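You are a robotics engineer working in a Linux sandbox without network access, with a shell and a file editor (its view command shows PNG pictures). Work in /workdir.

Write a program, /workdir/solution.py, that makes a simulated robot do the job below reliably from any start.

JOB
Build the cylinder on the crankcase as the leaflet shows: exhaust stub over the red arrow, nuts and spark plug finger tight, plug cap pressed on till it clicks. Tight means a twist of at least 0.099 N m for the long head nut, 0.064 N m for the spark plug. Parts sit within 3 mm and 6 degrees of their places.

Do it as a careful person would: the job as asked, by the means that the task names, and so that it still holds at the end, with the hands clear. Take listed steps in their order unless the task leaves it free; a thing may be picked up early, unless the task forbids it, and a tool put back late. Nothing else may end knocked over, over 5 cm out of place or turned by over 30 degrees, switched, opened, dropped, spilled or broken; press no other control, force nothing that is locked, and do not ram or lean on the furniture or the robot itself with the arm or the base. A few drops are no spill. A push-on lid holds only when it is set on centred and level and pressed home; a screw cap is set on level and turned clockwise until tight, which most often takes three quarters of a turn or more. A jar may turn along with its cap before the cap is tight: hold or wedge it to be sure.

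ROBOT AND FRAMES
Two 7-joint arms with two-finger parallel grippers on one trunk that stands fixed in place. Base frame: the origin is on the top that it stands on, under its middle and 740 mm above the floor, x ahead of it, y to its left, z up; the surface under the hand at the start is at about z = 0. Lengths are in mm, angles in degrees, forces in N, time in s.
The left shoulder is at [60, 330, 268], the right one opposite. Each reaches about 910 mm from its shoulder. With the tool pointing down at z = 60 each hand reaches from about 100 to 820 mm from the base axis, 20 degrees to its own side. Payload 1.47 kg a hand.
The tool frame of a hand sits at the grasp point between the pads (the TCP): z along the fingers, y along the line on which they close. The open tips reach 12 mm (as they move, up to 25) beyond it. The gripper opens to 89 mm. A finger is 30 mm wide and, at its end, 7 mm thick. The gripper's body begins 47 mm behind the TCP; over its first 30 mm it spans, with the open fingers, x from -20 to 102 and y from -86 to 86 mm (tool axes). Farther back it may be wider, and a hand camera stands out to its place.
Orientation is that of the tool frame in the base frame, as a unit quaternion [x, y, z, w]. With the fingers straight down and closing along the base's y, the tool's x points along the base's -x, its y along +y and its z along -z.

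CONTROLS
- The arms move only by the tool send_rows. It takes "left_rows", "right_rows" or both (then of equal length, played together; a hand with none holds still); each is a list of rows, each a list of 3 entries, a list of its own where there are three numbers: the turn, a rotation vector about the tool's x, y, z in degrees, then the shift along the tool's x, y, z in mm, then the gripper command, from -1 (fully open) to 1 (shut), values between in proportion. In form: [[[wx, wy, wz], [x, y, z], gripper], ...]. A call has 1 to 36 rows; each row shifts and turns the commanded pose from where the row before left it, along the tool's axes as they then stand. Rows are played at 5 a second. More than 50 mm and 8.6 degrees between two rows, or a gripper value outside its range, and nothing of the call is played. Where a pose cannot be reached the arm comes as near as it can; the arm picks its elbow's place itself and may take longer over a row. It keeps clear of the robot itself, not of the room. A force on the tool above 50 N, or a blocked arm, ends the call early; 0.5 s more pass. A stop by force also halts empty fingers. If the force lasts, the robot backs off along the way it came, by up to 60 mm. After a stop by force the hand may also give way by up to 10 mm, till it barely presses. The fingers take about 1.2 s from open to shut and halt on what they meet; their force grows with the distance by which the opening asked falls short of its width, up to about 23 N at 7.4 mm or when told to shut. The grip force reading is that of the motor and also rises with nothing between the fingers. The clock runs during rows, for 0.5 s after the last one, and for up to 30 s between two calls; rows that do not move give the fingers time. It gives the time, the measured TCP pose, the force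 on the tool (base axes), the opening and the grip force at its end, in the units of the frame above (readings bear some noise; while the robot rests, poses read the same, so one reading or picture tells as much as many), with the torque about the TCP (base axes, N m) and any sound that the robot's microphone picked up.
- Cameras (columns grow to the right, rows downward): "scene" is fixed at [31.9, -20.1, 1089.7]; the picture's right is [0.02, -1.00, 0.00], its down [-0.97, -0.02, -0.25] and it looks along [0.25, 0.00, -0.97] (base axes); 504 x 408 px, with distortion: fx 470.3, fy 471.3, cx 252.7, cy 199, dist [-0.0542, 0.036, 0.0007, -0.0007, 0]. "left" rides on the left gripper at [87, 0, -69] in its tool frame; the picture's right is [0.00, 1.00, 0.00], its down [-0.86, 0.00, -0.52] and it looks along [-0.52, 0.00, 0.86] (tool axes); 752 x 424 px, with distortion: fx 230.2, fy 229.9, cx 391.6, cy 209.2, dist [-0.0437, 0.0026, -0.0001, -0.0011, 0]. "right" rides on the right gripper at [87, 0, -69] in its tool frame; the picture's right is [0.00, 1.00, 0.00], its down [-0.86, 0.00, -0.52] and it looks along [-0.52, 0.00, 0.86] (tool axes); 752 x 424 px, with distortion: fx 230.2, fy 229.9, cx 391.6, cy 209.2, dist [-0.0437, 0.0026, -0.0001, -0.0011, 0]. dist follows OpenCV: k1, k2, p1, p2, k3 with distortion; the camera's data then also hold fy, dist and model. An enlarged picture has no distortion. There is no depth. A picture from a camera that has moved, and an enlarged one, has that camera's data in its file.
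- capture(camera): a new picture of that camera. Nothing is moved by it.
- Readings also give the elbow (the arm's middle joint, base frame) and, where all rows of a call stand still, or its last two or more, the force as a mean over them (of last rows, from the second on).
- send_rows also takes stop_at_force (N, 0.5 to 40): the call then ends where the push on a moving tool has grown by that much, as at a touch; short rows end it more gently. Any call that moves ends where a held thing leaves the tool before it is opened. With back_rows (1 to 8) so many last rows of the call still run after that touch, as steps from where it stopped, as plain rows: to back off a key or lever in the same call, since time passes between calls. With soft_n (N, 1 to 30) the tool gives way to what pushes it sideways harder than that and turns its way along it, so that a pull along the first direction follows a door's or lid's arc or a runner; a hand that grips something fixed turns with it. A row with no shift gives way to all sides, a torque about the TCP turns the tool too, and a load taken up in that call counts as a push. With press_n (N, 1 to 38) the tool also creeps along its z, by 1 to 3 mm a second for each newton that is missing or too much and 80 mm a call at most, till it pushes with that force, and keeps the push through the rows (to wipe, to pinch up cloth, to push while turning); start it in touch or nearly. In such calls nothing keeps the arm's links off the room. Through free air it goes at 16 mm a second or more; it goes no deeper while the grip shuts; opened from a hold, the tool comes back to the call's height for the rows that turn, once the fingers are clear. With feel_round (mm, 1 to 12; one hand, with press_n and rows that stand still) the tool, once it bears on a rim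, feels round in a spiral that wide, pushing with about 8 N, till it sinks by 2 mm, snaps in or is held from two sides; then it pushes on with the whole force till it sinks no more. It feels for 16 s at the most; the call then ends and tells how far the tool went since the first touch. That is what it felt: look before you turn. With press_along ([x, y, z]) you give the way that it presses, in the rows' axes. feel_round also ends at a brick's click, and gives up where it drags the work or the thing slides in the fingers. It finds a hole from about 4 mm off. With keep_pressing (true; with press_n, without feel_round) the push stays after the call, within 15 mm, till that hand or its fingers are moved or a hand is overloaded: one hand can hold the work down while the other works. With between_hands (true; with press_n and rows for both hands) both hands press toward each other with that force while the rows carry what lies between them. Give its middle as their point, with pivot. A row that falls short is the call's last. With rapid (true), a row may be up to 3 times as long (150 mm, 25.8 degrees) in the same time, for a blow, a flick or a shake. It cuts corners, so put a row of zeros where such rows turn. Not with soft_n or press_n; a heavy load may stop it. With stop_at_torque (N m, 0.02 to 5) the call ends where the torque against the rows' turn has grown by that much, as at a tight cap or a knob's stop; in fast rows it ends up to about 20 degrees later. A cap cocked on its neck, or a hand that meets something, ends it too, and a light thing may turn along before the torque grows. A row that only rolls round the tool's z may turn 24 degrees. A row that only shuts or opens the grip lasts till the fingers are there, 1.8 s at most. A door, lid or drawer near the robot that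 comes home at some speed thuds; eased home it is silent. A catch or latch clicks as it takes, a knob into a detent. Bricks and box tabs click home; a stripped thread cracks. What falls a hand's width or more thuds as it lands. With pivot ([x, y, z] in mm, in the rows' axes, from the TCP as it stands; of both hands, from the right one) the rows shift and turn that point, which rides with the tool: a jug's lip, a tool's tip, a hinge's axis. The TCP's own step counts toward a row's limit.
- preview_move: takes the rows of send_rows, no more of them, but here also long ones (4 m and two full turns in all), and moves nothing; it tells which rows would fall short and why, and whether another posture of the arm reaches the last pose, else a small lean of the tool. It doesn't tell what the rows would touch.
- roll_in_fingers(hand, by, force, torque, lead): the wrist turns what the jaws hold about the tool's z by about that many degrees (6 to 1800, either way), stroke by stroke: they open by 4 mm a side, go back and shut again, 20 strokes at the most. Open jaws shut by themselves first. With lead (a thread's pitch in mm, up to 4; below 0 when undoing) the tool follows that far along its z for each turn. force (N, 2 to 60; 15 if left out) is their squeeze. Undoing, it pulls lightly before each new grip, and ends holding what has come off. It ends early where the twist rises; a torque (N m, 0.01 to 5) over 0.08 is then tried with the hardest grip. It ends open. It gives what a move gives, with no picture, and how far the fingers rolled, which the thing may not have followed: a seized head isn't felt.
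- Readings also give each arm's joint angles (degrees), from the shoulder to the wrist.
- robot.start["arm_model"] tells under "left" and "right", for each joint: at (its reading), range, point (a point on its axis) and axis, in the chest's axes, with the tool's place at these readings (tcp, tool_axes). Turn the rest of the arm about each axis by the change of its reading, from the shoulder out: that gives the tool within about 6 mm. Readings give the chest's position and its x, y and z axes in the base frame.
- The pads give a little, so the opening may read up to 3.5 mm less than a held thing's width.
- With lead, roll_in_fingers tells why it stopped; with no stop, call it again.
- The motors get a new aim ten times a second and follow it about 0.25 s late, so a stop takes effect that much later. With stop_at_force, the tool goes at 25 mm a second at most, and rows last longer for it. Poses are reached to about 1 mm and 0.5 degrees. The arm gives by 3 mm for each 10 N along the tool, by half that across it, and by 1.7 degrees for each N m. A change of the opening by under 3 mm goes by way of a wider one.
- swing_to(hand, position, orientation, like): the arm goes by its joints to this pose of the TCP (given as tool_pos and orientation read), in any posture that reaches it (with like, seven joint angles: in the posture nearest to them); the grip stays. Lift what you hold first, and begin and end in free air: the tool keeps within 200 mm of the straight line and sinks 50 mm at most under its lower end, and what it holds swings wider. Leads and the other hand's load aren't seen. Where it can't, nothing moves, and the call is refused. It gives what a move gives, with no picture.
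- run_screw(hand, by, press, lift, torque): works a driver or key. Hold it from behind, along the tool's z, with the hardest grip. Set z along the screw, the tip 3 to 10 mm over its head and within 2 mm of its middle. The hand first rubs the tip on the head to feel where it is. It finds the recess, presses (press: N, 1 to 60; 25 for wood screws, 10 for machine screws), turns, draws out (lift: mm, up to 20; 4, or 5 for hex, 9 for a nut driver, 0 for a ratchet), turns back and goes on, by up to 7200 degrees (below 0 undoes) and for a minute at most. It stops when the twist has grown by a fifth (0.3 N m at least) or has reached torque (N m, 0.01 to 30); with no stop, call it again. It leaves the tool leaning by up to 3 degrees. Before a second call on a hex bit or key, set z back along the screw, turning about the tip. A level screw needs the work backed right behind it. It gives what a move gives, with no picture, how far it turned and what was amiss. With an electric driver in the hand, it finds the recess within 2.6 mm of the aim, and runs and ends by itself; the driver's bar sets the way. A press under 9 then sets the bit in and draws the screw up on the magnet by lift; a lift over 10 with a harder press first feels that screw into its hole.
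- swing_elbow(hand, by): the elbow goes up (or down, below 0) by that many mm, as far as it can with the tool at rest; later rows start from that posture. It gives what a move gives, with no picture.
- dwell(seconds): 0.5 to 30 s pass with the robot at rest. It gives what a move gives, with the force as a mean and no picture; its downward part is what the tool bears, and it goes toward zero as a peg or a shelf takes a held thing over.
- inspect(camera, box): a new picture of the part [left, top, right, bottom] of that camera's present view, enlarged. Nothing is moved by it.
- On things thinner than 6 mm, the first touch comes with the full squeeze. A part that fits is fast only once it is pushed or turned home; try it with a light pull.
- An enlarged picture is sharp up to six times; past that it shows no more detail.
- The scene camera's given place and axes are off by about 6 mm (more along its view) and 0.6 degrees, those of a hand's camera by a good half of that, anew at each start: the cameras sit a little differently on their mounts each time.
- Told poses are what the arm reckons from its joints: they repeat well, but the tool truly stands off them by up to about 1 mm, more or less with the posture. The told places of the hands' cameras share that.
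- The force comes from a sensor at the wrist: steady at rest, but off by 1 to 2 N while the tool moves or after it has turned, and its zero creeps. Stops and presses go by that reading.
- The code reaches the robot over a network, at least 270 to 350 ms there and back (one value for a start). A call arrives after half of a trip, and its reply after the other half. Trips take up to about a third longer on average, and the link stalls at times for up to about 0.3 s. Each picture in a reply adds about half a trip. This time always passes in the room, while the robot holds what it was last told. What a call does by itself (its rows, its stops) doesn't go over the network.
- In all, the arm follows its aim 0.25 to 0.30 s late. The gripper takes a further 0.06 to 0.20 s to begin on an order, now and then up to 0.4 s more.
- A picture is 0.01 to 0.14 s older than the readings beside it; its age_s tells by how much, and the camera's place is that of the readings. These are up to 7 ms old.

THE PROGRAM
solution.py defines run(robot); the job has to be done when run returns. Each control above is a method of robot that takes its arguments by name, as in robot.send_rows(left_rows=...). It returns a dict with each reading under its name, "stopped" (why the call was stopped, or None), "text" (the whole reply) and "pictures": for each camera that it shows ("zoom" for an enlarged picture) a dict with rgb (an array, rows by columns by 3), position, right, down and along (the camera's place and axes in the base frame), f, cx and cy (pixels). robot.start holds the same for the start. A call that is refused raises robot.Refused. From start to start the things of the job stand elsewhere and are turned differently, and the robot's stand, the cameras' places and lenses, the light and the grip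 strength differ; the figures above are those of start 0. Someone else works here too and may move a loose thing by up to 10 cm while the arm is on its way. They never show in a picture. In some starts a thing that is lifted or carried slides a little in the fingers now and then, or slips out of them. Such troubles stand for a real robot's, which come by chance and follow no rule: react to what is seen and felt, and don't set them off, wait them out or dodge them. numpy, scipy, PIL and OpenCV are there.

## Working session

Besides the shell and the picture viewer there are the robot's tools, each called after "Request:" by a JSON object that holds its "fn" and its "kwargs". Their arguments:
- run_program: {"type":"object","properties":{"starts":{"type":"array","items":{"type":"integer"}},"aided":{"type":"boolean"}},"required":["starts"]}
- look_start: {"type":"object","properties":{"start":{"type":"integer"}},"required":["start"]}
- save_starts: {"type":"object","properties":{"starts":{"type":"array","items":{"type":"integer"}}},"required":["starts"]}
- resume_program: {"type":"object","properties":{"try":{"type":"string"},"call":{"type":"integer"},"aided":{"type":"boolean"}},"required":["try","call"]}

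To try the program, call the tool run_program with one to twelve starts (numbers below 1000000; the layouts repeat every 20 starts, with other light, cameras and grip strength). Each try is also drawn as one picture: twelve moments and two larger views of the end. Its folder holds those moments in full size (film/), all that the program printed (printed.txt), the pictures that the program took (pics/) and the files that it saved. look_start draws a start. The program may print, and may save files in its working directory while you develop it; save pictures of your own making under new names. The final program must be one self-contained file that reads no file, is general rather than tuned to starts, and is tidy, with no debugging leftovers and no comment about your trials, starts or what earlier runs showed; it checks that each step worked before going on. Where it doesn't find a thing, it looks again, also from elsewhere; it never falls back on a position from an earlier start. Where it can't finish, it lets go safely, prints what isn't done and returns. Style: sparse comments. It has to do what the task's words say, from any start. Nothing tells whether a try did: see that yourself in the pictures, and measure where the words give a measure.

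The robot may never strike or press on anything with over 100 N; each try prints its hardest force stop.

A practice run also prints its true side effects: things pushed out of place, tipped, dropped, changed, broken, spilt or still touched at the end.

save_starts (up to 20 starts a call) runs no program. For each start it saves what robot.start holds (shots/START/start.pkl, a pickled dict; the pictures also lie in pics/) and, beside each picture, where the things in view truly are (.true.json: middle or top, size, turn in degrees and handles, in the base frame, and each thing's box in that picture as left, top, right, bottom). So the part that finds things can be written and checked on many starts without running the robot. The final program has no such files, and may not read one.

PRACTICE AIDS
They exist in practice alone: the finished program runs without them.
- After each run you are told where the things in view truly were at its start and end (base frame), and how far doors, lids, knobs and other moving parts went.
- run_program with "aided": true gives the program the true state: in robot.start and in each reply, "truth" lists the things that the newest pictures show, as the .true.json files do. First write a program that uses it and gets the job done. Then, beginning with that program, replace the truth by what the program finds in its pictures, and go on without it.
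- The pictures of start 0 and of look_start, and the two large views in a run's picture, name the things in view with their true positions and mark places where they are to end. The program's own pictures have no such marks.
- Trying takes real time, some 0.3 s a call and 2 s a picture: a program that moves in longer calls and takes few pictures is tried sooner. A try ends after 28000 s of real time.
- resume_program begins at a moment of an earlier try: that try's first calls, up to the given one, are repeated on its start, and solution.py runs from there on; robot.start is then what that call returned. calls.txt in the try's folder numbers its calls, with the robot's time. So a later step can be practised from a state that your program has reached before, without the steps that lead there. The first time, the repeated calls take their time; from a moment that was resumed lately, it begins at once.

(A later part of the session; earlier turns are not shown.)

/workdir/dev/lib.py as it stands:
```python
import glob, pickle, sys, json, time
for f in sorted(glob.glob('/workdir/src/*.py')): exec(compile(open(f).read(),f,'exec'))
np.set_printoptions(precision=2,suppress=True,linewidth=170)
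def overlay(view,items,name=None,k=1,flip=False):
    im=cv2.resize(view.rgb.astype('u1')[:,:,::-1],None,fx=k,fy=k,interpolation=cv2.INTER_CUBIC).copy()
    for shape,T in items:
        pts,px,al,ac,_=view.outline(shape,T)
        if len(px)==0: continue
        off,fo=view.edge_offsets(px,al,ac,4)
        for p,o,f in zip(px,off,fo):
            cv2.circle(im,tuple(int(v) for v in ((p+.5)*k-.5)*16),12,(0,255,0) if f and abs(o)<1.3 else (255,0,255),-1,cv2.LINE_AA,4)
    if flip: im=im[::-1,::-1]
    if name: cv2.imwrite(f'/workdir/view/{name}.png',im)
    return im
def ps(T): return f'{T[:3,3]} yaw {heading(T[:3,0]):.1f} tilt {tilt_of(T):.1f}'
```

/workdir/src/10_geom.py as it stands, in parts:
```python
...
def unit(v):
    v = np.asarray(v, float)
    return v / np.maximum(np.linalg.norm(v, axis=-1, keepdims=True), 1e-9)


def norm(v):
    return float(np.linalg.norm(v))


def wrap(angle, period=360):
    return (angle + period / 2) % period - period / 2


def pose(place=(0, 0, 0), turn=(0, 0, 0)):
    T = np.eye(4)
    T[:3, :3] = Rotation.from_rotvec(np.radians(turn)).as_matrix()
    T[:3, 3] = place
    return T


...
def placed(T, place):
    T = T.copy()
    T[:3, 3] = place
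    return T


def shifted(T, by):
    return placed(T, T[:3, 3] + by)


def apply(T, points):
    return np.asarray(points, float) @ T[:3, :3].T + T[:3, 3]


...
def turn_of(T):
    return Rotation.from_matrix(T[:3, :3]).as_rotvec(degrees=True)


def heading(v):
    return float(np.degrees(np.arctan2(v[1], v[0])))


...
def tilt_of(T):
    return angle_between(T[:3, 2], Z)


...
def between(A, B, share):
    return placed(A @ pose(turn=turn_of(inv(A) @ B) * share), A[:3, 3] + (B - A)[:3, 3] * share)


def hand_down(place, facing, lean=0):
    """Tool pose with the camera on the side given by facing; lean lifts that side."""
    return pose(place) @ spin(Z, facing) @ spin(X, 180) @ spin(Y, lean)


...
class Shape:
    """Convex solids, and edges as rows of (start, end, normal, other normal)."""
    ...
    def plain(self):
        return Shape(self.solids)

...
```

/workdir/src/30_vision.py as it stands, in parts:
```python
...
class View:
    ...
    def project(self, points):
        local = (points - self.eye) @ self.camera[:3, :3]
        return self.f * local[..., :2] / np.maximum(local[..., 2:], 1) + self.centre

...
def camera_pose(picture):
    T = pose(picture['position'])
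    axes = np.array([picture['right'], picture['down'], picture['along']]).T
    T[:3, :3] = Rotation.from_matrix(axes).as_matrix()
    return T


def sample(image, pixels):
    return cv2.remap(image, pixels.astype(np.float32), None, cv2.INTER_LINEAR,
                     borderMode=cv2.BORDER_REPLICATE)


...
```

View /workdir/view/a.png

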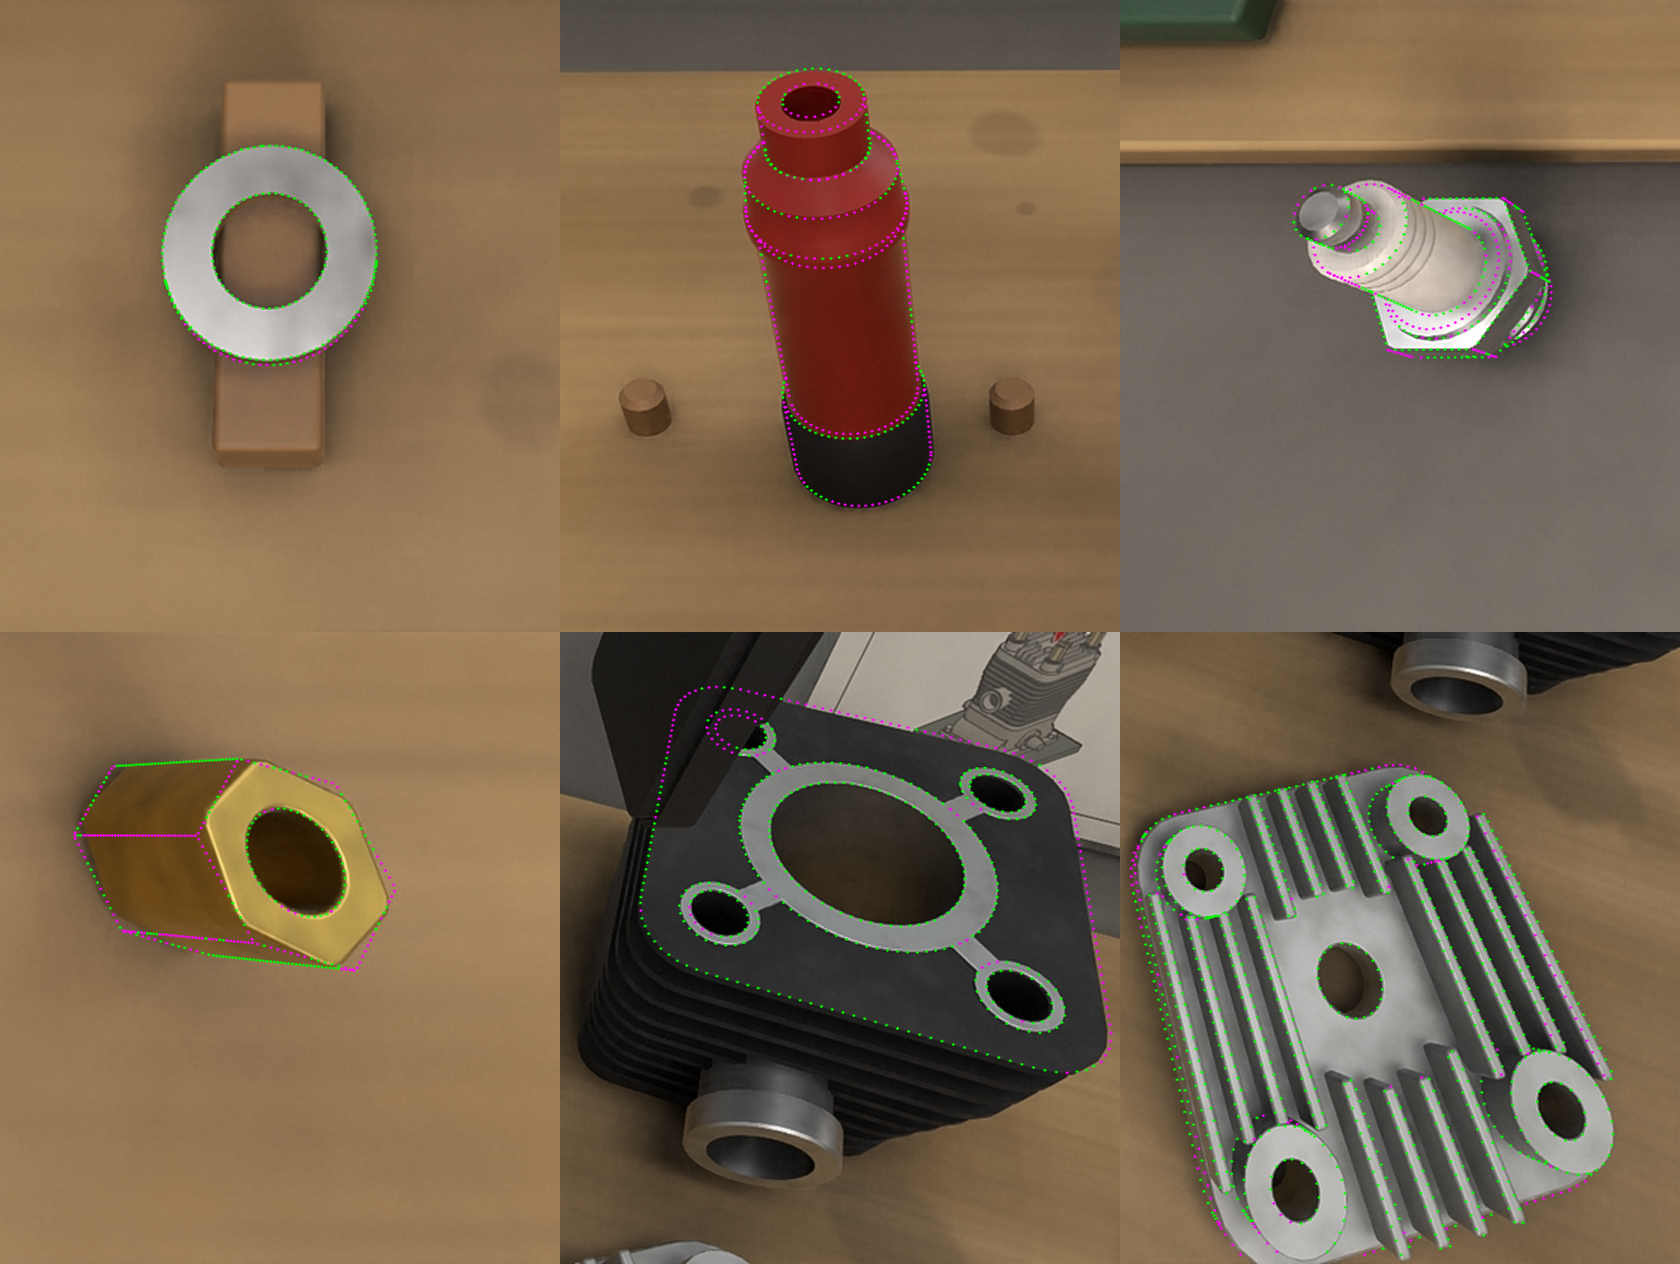

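```bash
cd /workdir
cat > src/40_arm.py <<'E'


# The arms.

OPEN = 88.8


def tip_reach(gap):
    return np.sqrt(55 ** 2 - (gap / 2 - 9) ** 2) - 30


@lru_cache(None)
def hand_boxes(gap):
    """The finger boxes and the body boxes of a hand, in its tool frame."""
    y, tip = gap / 2, tip_reach(gap)
    knuckle_y = np.interp(gap, [0, 45, OPEN], [53, 73, 87])
    knuckle_z = np.interp(gap, [0, 45, OPEN], [-34, -44, -60])
    side = [(-15, 15, y, y + 7, tip - 38, tip), (-8, 8, y + 7, y + 13.5, tip - 50, tip - 8),
            (-14, 14, y + 2, y + 20, -50, tip - 38), (-8, 8, y + 13, y + 36, -70, tip - 50),
            (-8, 8, 40, knuckle_y, -90, knuckle_z)]
    both = [b for s in side for b in (s, (s[0], s[1], -s[3], -s[2], s[4], s[5]))]
    return both[:4], both[4:] + [(-25, 25, -51, 51, -80, -46), (-37, 37, -51, 51, -190, -80),
                                 (-58, -30, -20, 20, -120, -78), (74, 114, -14, 14, -102, -61),
                                 (30, 90, -6, 6, -120, -82)]


@lru_cache(None)
def hand_shape(gap):
    fingers, body = hand_boxes(gap)
    return sum((box(*b).plain() for b in fingers + body[:7]), Shape())


@lru_cache(None)
def hand_points(gap):
    def skin(limits, step):
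        low, high = np.array(limits[::2]), np.array(limits[1::2])
        grid = np.stack(np.meshgrid(*(np.linspace(a, b, int((b - a) / step) + 2)
                                      for a, b in zip(low, high))), -1).reshape(-1, 3)
        return grid[((grid == low) | (grid == high)).any(1)]

    fingers, body = hand_boxes(gap)
    return np.vstack([skin(b, 5) for b in fingers]), np.vstack([skin(b, 9) for b in body])


class Trouble(Exception):
    """A step did not go as planned."""


class Arm:
    def __init__(self, robot, side):
        self.robot, self.side = robot, side
        start = robot.start
        model = start['arm_model'][side]
        chest = pose(start['chest position'])
        chest[:3, :3] = np.array(start['chest axes']).T
        self.read(start)
        self.aim, self.grip = self.tool, -1.0
        self.zero, self.limits = np.array(model['at']), np.array(model['range']).T
        self.pivots = apply(chest, model['point'])
        self.axes = unit(np.array(model['axis']) @ chest[:3, :3].T)
        self.zero_tool = placed(self.tool, apply(chest, model['tcp']))
        self.shoulder = self.pivots[0]
        self.outward = np.sign(self.shoulder[1])
        self.lens = start['pictures'][side]
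        self.camera = inv(self.tool) @ camera_pose(self.lens)
        self.mount = np.eye(4)
        self.case = None

    def read(self, reply):
        self.tool = pose(reply[self.side + '_tool_pos'])
        self.tool[:3, :3] = Rotation.from_quat(reply[self.side + '_orientation']).as_matrix()
        self.gap = reply[self.side + '_finger_gap']
        self.force = np.array(reply.get(self.side + '_mean force', reply[self.side + '_wrist_force']))
        self.joints = np.array(reply[self.side + '_joint angles'])
        self.reply = reply
        return reply

    @property
    def place(self):
        return self.tool[:3, 3]

    def forward(self, joints):
        T, pivots, axes = np.eye(4), [], []
        turns = Rotation.from_rotvec(self.axes * np.radians(joints - self.zero)[:, None]).as_matrix()
        for R, pivot, axis in zip(turns, self.pivots, self.axes):
            pivots.append(apply(T, pivot))
            axes.append(T[:3, :3] @ axis)
            T = T @ np.vstack([np.c_[R, pivot - R @ pivot], [0, 0, 0, 1]])
        return T @ self.zero_tool, np.array(pivots), np.array(axes)

    def posture(self, T):
        """Joint angles for T with the elbow up, or None if that is out of easy reach."""
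        wrist = apply(T, -247 * Z) - self.shoulder
        joints = np.array([heading(wrist) * self.axes[0, 2], -10, 0, 130, 0, 60, 0])
        now, _, axes = self.forward(joints)
        joints[6] = np.degrees(np.arctan2(np.cross(now[:3, 0], T[:3, 0]) @ axes[6], now[:3, 0] @ T[:3, 0]))
        for _ in range(30):
            now, pivots, axes = self.forward(joints)
            miss = np.r_[(T - now)[:3, 3], 200 * np.radians(turn_of(T @ inv(now)))]
            if norm(miss) < 0.3:
                joints[6] = wrap(joints[6])
                spare = np.minimum(joints - self.limits[0], self.limits[1] - joints)
                easy = (spare > [10, 10, 10, 4, 10, 10, 14]).all() and joints[3] > 42 and joints[5] > 12
                return joints if easy else None
            J = np.vstack([np.cross(axes, now[:3, 3] - pivots).T, 200 * axes.T])
            J[:, 2] = 0
            step = np.degrees(np.linalg.solve(J.T @ J + 20 * np.eye(7), J.T @ miss))
            joints += step * min(1, 20 / np.abs(step).max())
        return None

    def rows(self, poses, step=45, turn=8.4):
        rows, last = [], self.aim
        for T in poses:
            change = inv(last) @ T
            count = int(max(norm(change[:3, 3]) / step, norm(turn_of(change)) / turn)) + 1
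            way = [between(last, T, k / count) for k in range(count + 1)]
            for A, B in zip(way, way[1:]):
                change = inv(A) @ B
                rows.append([turn_of(change).tolist(), change[:3, 3].tolist(), self.grip])
            last = T
        return rows

    def send(self, rows, **options):
        """Plays the rows; tells whether they ran to their end."""
        for k in range(0, len(rows), 36):
            reply = self.read(self.robot.send_rows(**{self.side + '_rows': rows[k:k + 36]}, **options))
            for turn, shift, _ in rows[k:k + 36]:
                self.aim = self.aim @ pose(shift, turn)
            miss = inv(self.aim) @ self.tool
            if reply['stopped'] or 'press_n' in options or norm(miss[:3, 3]) > 4 or norm(turn_of(miss)) > 2:
                self.aim = self.tool
            if reply['stopped']:
                return False
        return True

    def rest(self, count=2, **options):
        return self.send([[[0, 0, 0], [0, 0, 0], self.grip]] * count, **options)

    def move(self, *poses, step=45):
        if not self.send(self.rows(poses + poses[-1:], step)):
            raise Trouble(f'the {self.side} arm was stopped: {self.reply["stopped"]}')

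    def settle(self, T, within=0.3):
        """Corrects the pose until the tool stands right over T."""
        for _ in range(5):
            miss = (T - self.tool)[:3, 3]
            if norm(miss[:2]) < within and abs(miss[2]) < 1 and norm(turn_of(inv(T) @ self.tool)) < 0.5:
                return
            self.aim = between(self.aim, self.tool, 0.8)
            self.move(T)

    def feel(self, T, force, step=4):
        """Moves toward T gently; tells whether it got there without a touch."""
        return self.send(self.rows([T], step), stop_at_force=force)

    def open_to(self, gap):
        self.grip = float(np.clip(1 - 2 * gap / OPEN, -1, 1))
        self.rest(3)

    def swing(self, T):
        self.read(self.robot.swing_to(hand=self.side, position=T[:3, 3].tolist(),
                                      orientation=Rotation.from_matrix(T[:3, :3]).as_quat().tolist(),
                                      like=self.posture(T).tolist()))
        self.aim = self.tool

    def picture(self, frame):
        reply = self.robot.inspect(camera=self.side, box=[int(round(v)) for v in frame])
        return View(reply['pictures']['zoom'], self.mount, hand_shape(round(self.gap)).at(self.tool))

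    def look(self, point, radius):
        """An enlarged picture of what lies within radius of the point."""
        local = apply(inv(self.tool @ self.camera @ self.mount), point)
        depth = max(local[2], 20)
        flat = local[:2] / depth
        size = np.array(self.lens['rgb'].shape[1::-1])
        share = self.lens['f'] * radius / depth * np.hypot(1, flat[1]) / size[1]
        half = size * np.clip(share, 1 / 12, 1 / 2)
        flat *= 1 + self.lens['dist'][0] * min(flat @ flat, 4)
        middle = np.clip(self.lens['f'] * flat + [self.lens['cx'], self.lens['cy']], half, size - half)
        return self.picture(np.r_[middle - half, middle + half])
E
cat > dev/debug.py <<'E'

# ---- development only ----
import pickle, sys, traceback, time as _time
_OUT=open('out.txt','w'); _N=[0]; _T=[0.0]; _V=[0]; _TRUTH=[None]
np.set_printoptions(precision=2,suppress=True,linewidth=200)
def ps(T): return f'{T[:3,3]} yaw {heading(T[:3,0]):.1f} tilt {tilt_of(T):.1f}'
def log(*a):
    print(f'[{_N[0]} {_T[0]:.0f}s]',*[ps(x) if isinstance(x,np.ndarray) and x.shape==(4,4) else (round(float(x),2) if isinstance(x,(float,np.floating)) else x) for x in a],file=_OUT); _OUT.flush()
class Spy:
    def __init__(s,r): s.r=r; s.start=r.start; s.Refused=r.Refused
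    def __getattr__(s,n):
        def f(**k):
            _N[0]+=1
            try: r=getattr(s.r,n)(**k)
            except s.Refused as e:
                log('  REFUSED',n,e); raise
            _T[0]=r.get('time',_T[0]); _TRUTH[0]=r.get('truth',_TRUTH[0])
            ex=[l for l in r['text'].split('\n') if not l.startswith(('left_','right_','chest','time')) and 'joints allow' not in l and 'of its own' not in l and 'every row is in reach' not in l]
            side=k.get('hand') or ('left' if 'left_rows' in k else 'right')
            if ex or r['stopped']: log('  >',n,side,{a:b for a,b in k.items() if 'rows' not in a and n!='swing_to'},ex,*[r.get(side+x) for x in('_tool_pos','_wrist_force','_wrist_torque','_finger_gap')])
            return r
        return f
_picture=Arm.picture
def _pic(self,frame):
    v=_picture(self,frame); _V[0]+=1; v.id=_V[0]
    pickle.dump(dict(png=cv2.imencode('.png',v.rgb.astype('u1'))[1],f=v.f,centre=v.centre,told=v.told,mount=self.mount,tool=self.tool,gap=self.gap,case=self.case,side=self.side,call=_N[0]),open(f'v{v.id:03d}.pkl','wb'))
    return v
Arm.picture=_pic
E
cat >> dev/lib.py <<'E'
def last(start=None):
    return sorted(glob.glob('/workdir/runs/*' if start is None else f'/workdir/runs/*_start{start}'))[-1]
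def load(d,i):
    p=pickle.load(open(f'{d}/v{i:03d}.pkl','rb')); T=p['told']
    v=View(dict(rgb=cv2.imdecode(p['png'],1),f=p['f'],cx=p['centre'][0],cy=p['centre'][1],position=T[:3,3],right=T[:3,0],down=T[:3,1],along=T[:3,2]),p['mount'],hand_shape(round(p['gap'])).at(p['tool']))
    v.tool,v.case,v.gap,v.side,v.id=p['tool'],p['case'],p['gap'],p['side'],i
    return v
def grid(ims,cols,name='a',k=1):
    H=max(i.shape[0] for i in ims); W=max(i.shape[1] for i in ims); M=np.zeros(((len(ims)+cols-1)//cols*H,cols*W,3),'u1')
    for j,i in enumerate(ims): M[j//cols*H:j//cols*H+i.shape[0],j%cols*W:j%cols*W+i.shape[1]]=i
    cv2.imwrite(f'/workdir/view/{name}.png',cv2.resize(M,None,fx=k,fy=k,interpolation=cv2.INTER_AREA))
E
cat src/*.py dev/debug.py > solution.py; cat >> solution.py <<'E'
def run(robot):
    robot=Spy(robot)
    L,R=Arm(robot,'left'),Arm(robot,'right')
    L.mount=pose([-2.72,1.68,4.09],[-0.1,-0.23,0.05]); R.mount=pose([-0.72,-3.56,-2.89],[0.15,0.14,0.13])
    L.move(hand_down([380,300,340],210)); L.swing(hand_down([380,300,340],0)); R.swing(hand_down([380,-250,340],0))
    full=[0,0,752,424]
    for A,sg in ((L,1),(R,-1)):
        A.move(hand_down([400,sg*330,260],sg*90,-25)); A.picture(full)
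        A.move(hand_down([300,sg*230,230],0)); A.move(hand_down([170,sg*130,200],sg*45,-45)); A.picture(full)
        A.move(hand_down([350,sg*300,300],0))
    R.move(hand_down([300,-130,300],0)); R.move(hand_down([230,0,300],0,-15)); R.picture(full); R.move(hand_down([350,-300,300],0))
    L.swing(hand_down([400,-90,310],90,-59))
    def show(A,B,p,facing,opening,width,top,depth,height,S,rad):
        T=hand_down([p[0],p[1],top-depth+tip_reach(width)],facing)
        up=placed(T,[p[0],p[1],200])
        A.move(up); A.open_to(opening); A.move(shifted(T,Z*(depth+8))); A.settle(shifted(T,Z*(depth+8))); f0=A.force
        log('down',A.feel(T,6),A.tool); A.open_to(0); log('gap',A.gap,A.force,A.reply[A.side+'_finger_force'])
        A.move(up); log('gap',A.gap,A.force-f0)
        H=hand_down(S,0); A.move(H); c=apply(H,Z*(tip_reach(width)-depth+height/2))
        log('side',B.look(c,rad).id,'own',A.look(c,rad).id,A.gap)
        H2=hand_down(S,A.outward*-90,35); A.move(H2); B.look(apply(H2,Z*(tip_reach(width)-depth+height/2)),rad*1.2)
        A.move(H,up); A.move(shifted(T,Z*8)); A.feel(shifted(T,-Z*2),3,1); A.open_to(opening); A.move(up)
    S=[400,-150,290]
    show(R,L,[363,17],0,25,11,24,8,14,S,20)
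    show(R,L,[413,-17.5],28.6,28,13,30,10,20,S,20)
    show(R,L,[332,-173],0,36,20,66,25,56,S,45)
    R.move(hand_down([250,-130,250],0))
    show(R,L,[137.6,-126.6],30.4,30,12,64,25,64,S,45)
    R.move(hand_down([300,-200,300],0)); L.move(hand_down([380,250,300],0))
    R.swing(hand_down([400,30,290],-90,-59))
    show(L,R,[367,160.7+32.5],0,40,24.5,76,20,66,[400,160,290],60)
    show(L,R,[232.8,173.9],32.2,OPEN,86,34,9,24,[400,130,260],50)
E
```

```text
(no output)
```

Request:
{"fn": "run_program", "kwargs": {"starts": [0], "aided": true}}

```text
start 0: the program crashed; ended at 49 s after 21 calls; force stops 1, the hardest at 61 N; side effects: none; picture: runs/007_start0/film.png
truly, at the start (base frame, mm): green base gasket middle [233.0, 295.0, 18.0], turned -90.0 degrees; black cylinder barrel middle [359.0, 160.0, 43.0], turned -90.0 degrees; copper head gasket middle [360.0, 295.0, 18.0], turned -90.0 degrees; cylinder head middle [233.0, 173.0, 22.0], turned 122.0 degrees; hollow dowel middle [363.0, 17.0, 17.0], turned -82.0 degrees; head washer middle [210.0, -140.0, 18.0], turned -90.0 degrees; head washer middle [210.0, -195.0, 18.0], turned -90.0 degrees; head washer middle [210.0, -250.0, 18.0], turned -90.0 degrees; head washer middle [210.0, -305.0, 18.0], turned -90.0 degrees; long head nut middle [142.0, -271.0, 7.0], turned 82.0 degrees; long head nut middle [307.0, -322.0, 20.0], turned 155.0 degrees; long head nut middle [457.0, -356.0, 7.0], turned 87.0 degrees; long head nut middle [413.0, -17.0, 20.0], turned 122.0 degrees; spark plug middle [138.0, -126.0, 32.0], turned 120.0 degrees; red plug cap middle [332.0, -173.0, 38.0], turned 31.0 degrees; cylinder leaflet middle [570.0, -61.0, 133.0], turned -91.0 degrees
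truly, at the end (base frame, mm): green base gasket middle [233.0, 295.0, 18.0], turned -90.0 degrees; black cylinder barrel middle [359.0, 160.0, 43.0], turned -90.0 degrees; copper head gasket middle [360.0, 295.0, 18.0], turned -90.0 degrees; cylinder head middle [233.0, 173.0, 22.0], turned 122.0 degrees; hollow dowel middle [150.0, 40.0, 7.0], turned -176.0 degrees; hollow dowel middle [363.0, 17.0, 17.0], turned -82.0 degrees; head washer middle [210.0, -140.0, 18.0], turned -90.0 degrees; head washer middle [210.0, -195.0, 18.0], turned -90.0 degrees; head washer middle [210.0, -250.0, 18.0], turned -90.0 degrees; head washer middle [210.0, -305.0, 18.0], turned -90.0 degrees; long head nut middle [142.0, -271.0, 7.0], turned 82.0 degrees; long head nut middle [307.0, -322.0, 20.0], turned 155.0 degrees; long head nut middle [457.0, -356.0, 7.0], turned 87.0 degrees; long head nut middle [413.0, -17.0, 20.0], turned 122.0 degrees; spark plug middle [138.0, -126.0, 32.0], turned 120.0 degrees; red plug cap middle [332.0, -173.0, 38.0], turned 31.0 degrees
Traceback (most recent call last):
  File "solution.py", line 649, in run
    show(R,L,[363,17],0,25,11,24,8,14,S,20)
    ~~~~^^^^^^^^^^^^^^^^^^^^^^^^^^^^^^^^^^^
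  File "solution.py", line 641, in show
    A.move(up); A.open_to(opening); A.move(shifted(T,Z*(depth+8))); A.settle(shifted(T,Z*(depth+8))); f0=A.force
    ~~~~~~^^^^
  File "solution.py", line 558, in move
    raise Trouble(f'the {self.side} arm was stopped: {self.reply["stopped"]}')
<run_path>.Trouble: the right arm was stopped: stopped in row 6 (left hand): the force on the tool passed its limit at 61 N (the readings are from after the stop) (hand on the other arm); the commanded pose is now the measured one
```

```bash
cd /workdir; cat $(ls -d runs/* | tail -1)/out.txt | cut -c1-330
```

```text
[21 49s]   > send_rows right {} ['right hand out of reach, approached as far as the arm can: row 6 (row 6: the arm would meet the other arm; short by 10.0 mm and 0.0 degrees)', 'stops so far: 1, the hardest at 61 N', 'stopped in row 6 (left hand): the force on the tool passed its limit at 61 N (the readings are from after the st
```

```bash
cd /workdir
python3 - <<'E'
s=open('solution.py').read()
s=s.replace("L.swing(hand_down([400,-90,310],90,-59))","L.move(hand_down([380,330,350],60)); L.swing(hand_down([420,220,310],90,-59))")
s=s.replace("R.swing(hand_down([400,30,290],-90,-59))","R.move(hand_down([380,-330,350],-60)); R.swing(hand_down([420,-160,290],-90,-59))")
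s=s.replace("        log('side',","        W=B.aim; B.move(placed(W,[400,S[1]+B.outward*150,c[2]+30]))\n        log('side',")
s=s.replace("        A.move(H,up);","        B.move(W); A.move(H,up);")
s=s.replace("hand_down(S,A.outward*-90,35)","hand_down(S,A.outward*-70,35)")
s=s.replace("S=[400,-150,290]","S=[400,-200,290]")
open('solution.py','w').write(s)
E
```

```text
(no output)
```

Request:
{"fn": "run_program", "kwargs": {"starts": [0], "aided": true}}

```text
start 0: the program ran to its end; ended at 296 s after 151 calls; force stops 0; side effects: none; picture: runs/008_start0/film.png
truly, at the start (base frame, mm): green base gasket middle [233.0, 295.0, 18.0], turned -90.0 degrees; black cylinder barrel middle [359.0, 160.0, 43.0], turned -90.0 degrees; copper head gasket middle [360.0, 295.0, 18.0], turned -90.0 degrees; cylinder head middle [233.0, 173.0, 22.0], turned 122.0 degrees; hollow dowel middle [363.0, 17.0, 17.0], turned -82.0 degrees; head washer middle [210.0, -140.0, 18.0], turned -90.0 degrees; head washer middle [210.0, -195.0, 18.0], turned -90.0 degrees; head washer middle [210.0, -250.0, 18.0], turned -90.0 degrees; head washer middle [210.0, -305.0, 18.0], turned -90.0 degrees; long head nut middle [142.0, -271.0, 7.0], turned 82.0 degrees; long head nut middle [307.0, -322.0, 20.0], turned 155.0 degrees; long head nut middle [457.0, -356.0, 7.0], turned 87.0 degrees; long head nut middle [413.0, -17.0, 20.0], turned 122.0 degrees; spark plug middle [138.0, -126.0, 32.0], turned 120.0 degrees; red plug cap middle [332.0, -173.0, 38.0], turned 31.0 degrees; cylinder leaflet middle [570.0, -61.0, 133.0], turned -91.0 degrees
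truly, at the end (base frame, mm): green base gasket middle [233.0, 295.0, 18.0], turned -90.0 degrees; black cylinder barrel middle [360.0, 162.0, 43.0], turned -89.0 degrees; copper head gasket middle [360.0, 295.0, 18.0], turned -90.0 degrees; cylinder head middle [233.0, 173.0, 22.0], turned 122.0 degrees; hollow dowel middle [363.0, 17.0, 17.0], turned -82.0 degrees; head washer middle [210.0, -140.0, 18.0], turned -90.0 degrees; head washer middle [210.0, -195.0, 18.0], turned -90.0 degrees; head washer middle [210.0, -250.0, 18.0], turned -90.0 degrees; head washer middle [210.0, -305.0, 18.0], turned -90.0 degrees; long head nut middle [142.0, -271.0, 7.0], turned 82.0 degrees; long head nut middle [307.0, -322.0, 20.0], turned 155.0 degrees; long head nut middle [457.0, -356.0, 7.0], turned 87.0 degrees; long head nut middle [413.0, -17.0, 20.0], turned 119.0 degrees; spark plug middle [138.0, -126.0, 32.0], turned 120.0 degrees; red plug cap middle [332.0, -173.0, 38.0], turned 31.0 degrees; crankcase stand middle [250.0, -10.0, 93.0], turned -90.0 degrees
```

```bash
cd /workdir; cat $(ls -d runs/* | tail -1)/out.txt | cut -c1-300
```

```text
[27 61s] down True [363.1  16.8  40.6] yaw 0.1 tilt 179.7
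[28 63s] gap 10.8 [-0.04 -0.37  0.02] 23.2
[29 64s] gap 10.8 [-0.3 -1.1 -0.2]
[33 69s] side 6 own 7 10.8
[39 86s]   > send_rows right {'stop_at_force': 3} ["stopped in row 11 (right hand): the force on the tool changed by as much as was asked; the commanded pose now lies on the row's line, as far along as the tool got"] [363.2, 17.0, 40.5] [0.0, 0.0, 0.4] [-0.02, 0.01, 0.0] 10.8
[45 97s] down True [413.2 -17.6  44.4] yaw 28.2 tilt 179.7
[46 98s] gap 13.2 [-0.1  -0.14  0.38] 22.6
[47 100s] gap 13.2 [ 0.5 -0.3 -0.1]
[51 105s] side 9 own 10 13.2
[57 121s]   > send_rows right {'stop_at_force': 3} ["stopped in row 11 (right hand): the force on the tool changed by as much as was asked; the commanded pose now lies on the row's line, as far along as the tool got"] [413.0, -17.7, 44.4] [0.1, -0.3, 0.6] [0.02, 0.03, 0.01] 13.2
[68 139s] down True [ 331.9 -172.5   65.8] yaw -0.1 tilt 179.9
[69 141s] gap 19.6 [-0.02  0.02  0.12] 22.6
[70 143s] gap 19.6 [-0.1 -0.1 -0.5]
[74 147s] side 12 own 13 19.6
[80 162s]   > send_rows right {'stop_at_force': 3} ["stopped in row 10 (right hand): the force on the tool changed by as much as was asked; the commanded pose now lies on the row's line, as far along as the tool got"] [331.8, -172.7, 65.9] [0.4, 0.1, 0.0] [-0.02, 0.03, 0.01] 19.6
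[92 182s] down True [ 137.5 -126.7   63.2] yaw 30.1 tilt 179.6
[93 184s] gap 12.0 [ 0.14 -0.11  0.25] 23.8
[94 186s] gap 12.0 [-0.2 -0.3 -0.3]
[98 191s] side 15 own 16 12.0
[104 207s]   > send_rows right {'stop_at_force': 3} ["stopped in row 11 (right hand): the force on the tool changed by as much as was asked; the commanded pose now lies on the row's line, as far along as the tool got"] [138.1, -126.4, 63.7] [0.0, 0.2, 0.2] [-0.01, -0.01, 0.0] 12.0
[114 230s] down True [367.4 193.1  81. ] yaw -0.1 tilt 179.9
[115 232s] gap 30.0 [-0.57 -1.92  0.33] 23.0
[116 233s] gap 30.0 [-2.8 -2.1 -3.8]
[120 237s] side 18 own 19 30.0
[126 252s]   > send_rows left {'stop_at_force': 3} ["stopped in row 11 (left hand): the force on the tool changed by as much as was asked; the commanded pose now lies on the row's line, as far along as the tool got"] [366.7, 193.9, 81.8] [0.1, -0.3, -4.9] [0.2, 0.0, 0.01] 30.0
[137 269s] down True [232.4 173.8  38.6] yaw 32.3 tilt 179.9
[138 271s] gap 86.8 [-0.06  0.15  0.83] 22.7
[139 273s] gap 86.8 [ 0.1  0.  -3.3]
[143 277s] side 21 own 22 86.8
[149 292s]   > send_rows left {'stop_at_force': 3} ["stopped in row 11 (left hand): the force on the tool changed by as much as was asked; the commanded pose now lies on the row's line, as far along as the tool got"] [232.6, 174.2, 38.8] [-0.3, 0.2, -2.8] [-0.02, -0.04, 0.0] 86.8
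```

```bash
cd /workdir; cat > dev/t3.py <<'E'
exec(open('/workdir/dev/lib.py').read())
d=last()
def plain(i): return load(d,i).rgb.astype('u1')[::-1,::-1,::-1]
def side(i,own,c,zs,half,k):
    v=load(d,i); T=load(d,own).tool
    c=apply(T,c); r=unit(np.cross(c-v.eye,Z))
    P=c+r*(np.arange(-half*k,half*k)/k)[None,:,None]+Z*(np.arange(zs[1]*k,zs[0]*k,-1)/k)[:,None,None]
    print(i,v.eye-c)
    return (255*(sample(v.rgb,v.project(P))/255)**.7).astype('u1')[:,:,::-1]
a=np.hstack([side(6,7,[0,0,17],(-66,4),10,10),side(9,10,[0,0,15],(-66,4),10,10),side(12,13,[0,0,0],(-66,4),14,10),side(15,16,[0,0,0],(-66,4),15,10),side(18,19,[0,0,5],(-80,20),65,7)])
b=np.hstack([plain(i)[:,226:526] for i in (7,10,11,14,16)]+[plain(8)[:,226:526]])
c=np.hstack([cv2.resize(plain(i),None,fx=.6,fy=.6) for i in (19,20,22,23)])
W=max(x.shape[1] for x in (a,b,c))
cv2.imwrite('view/a.png',np.vstack([np.pad(x,((0,0),(0,W-x.shape[1]),(0,0))) for x in (a,b,c)]))
grid([plain(i) for i in (1,3,2,4,5,21)],2,'b')
E
python3 dev/t3.py
```

```text
6 [ -3.49 251.49 -12.4 ]
9 [ -2.03 250.82 -14.6 ]
12 [ -2.62 250.32 -34.  ]
15 [ -3.92 251.72 -36.1 ]
18 [  -0.59 -257.39  -44.35]
```

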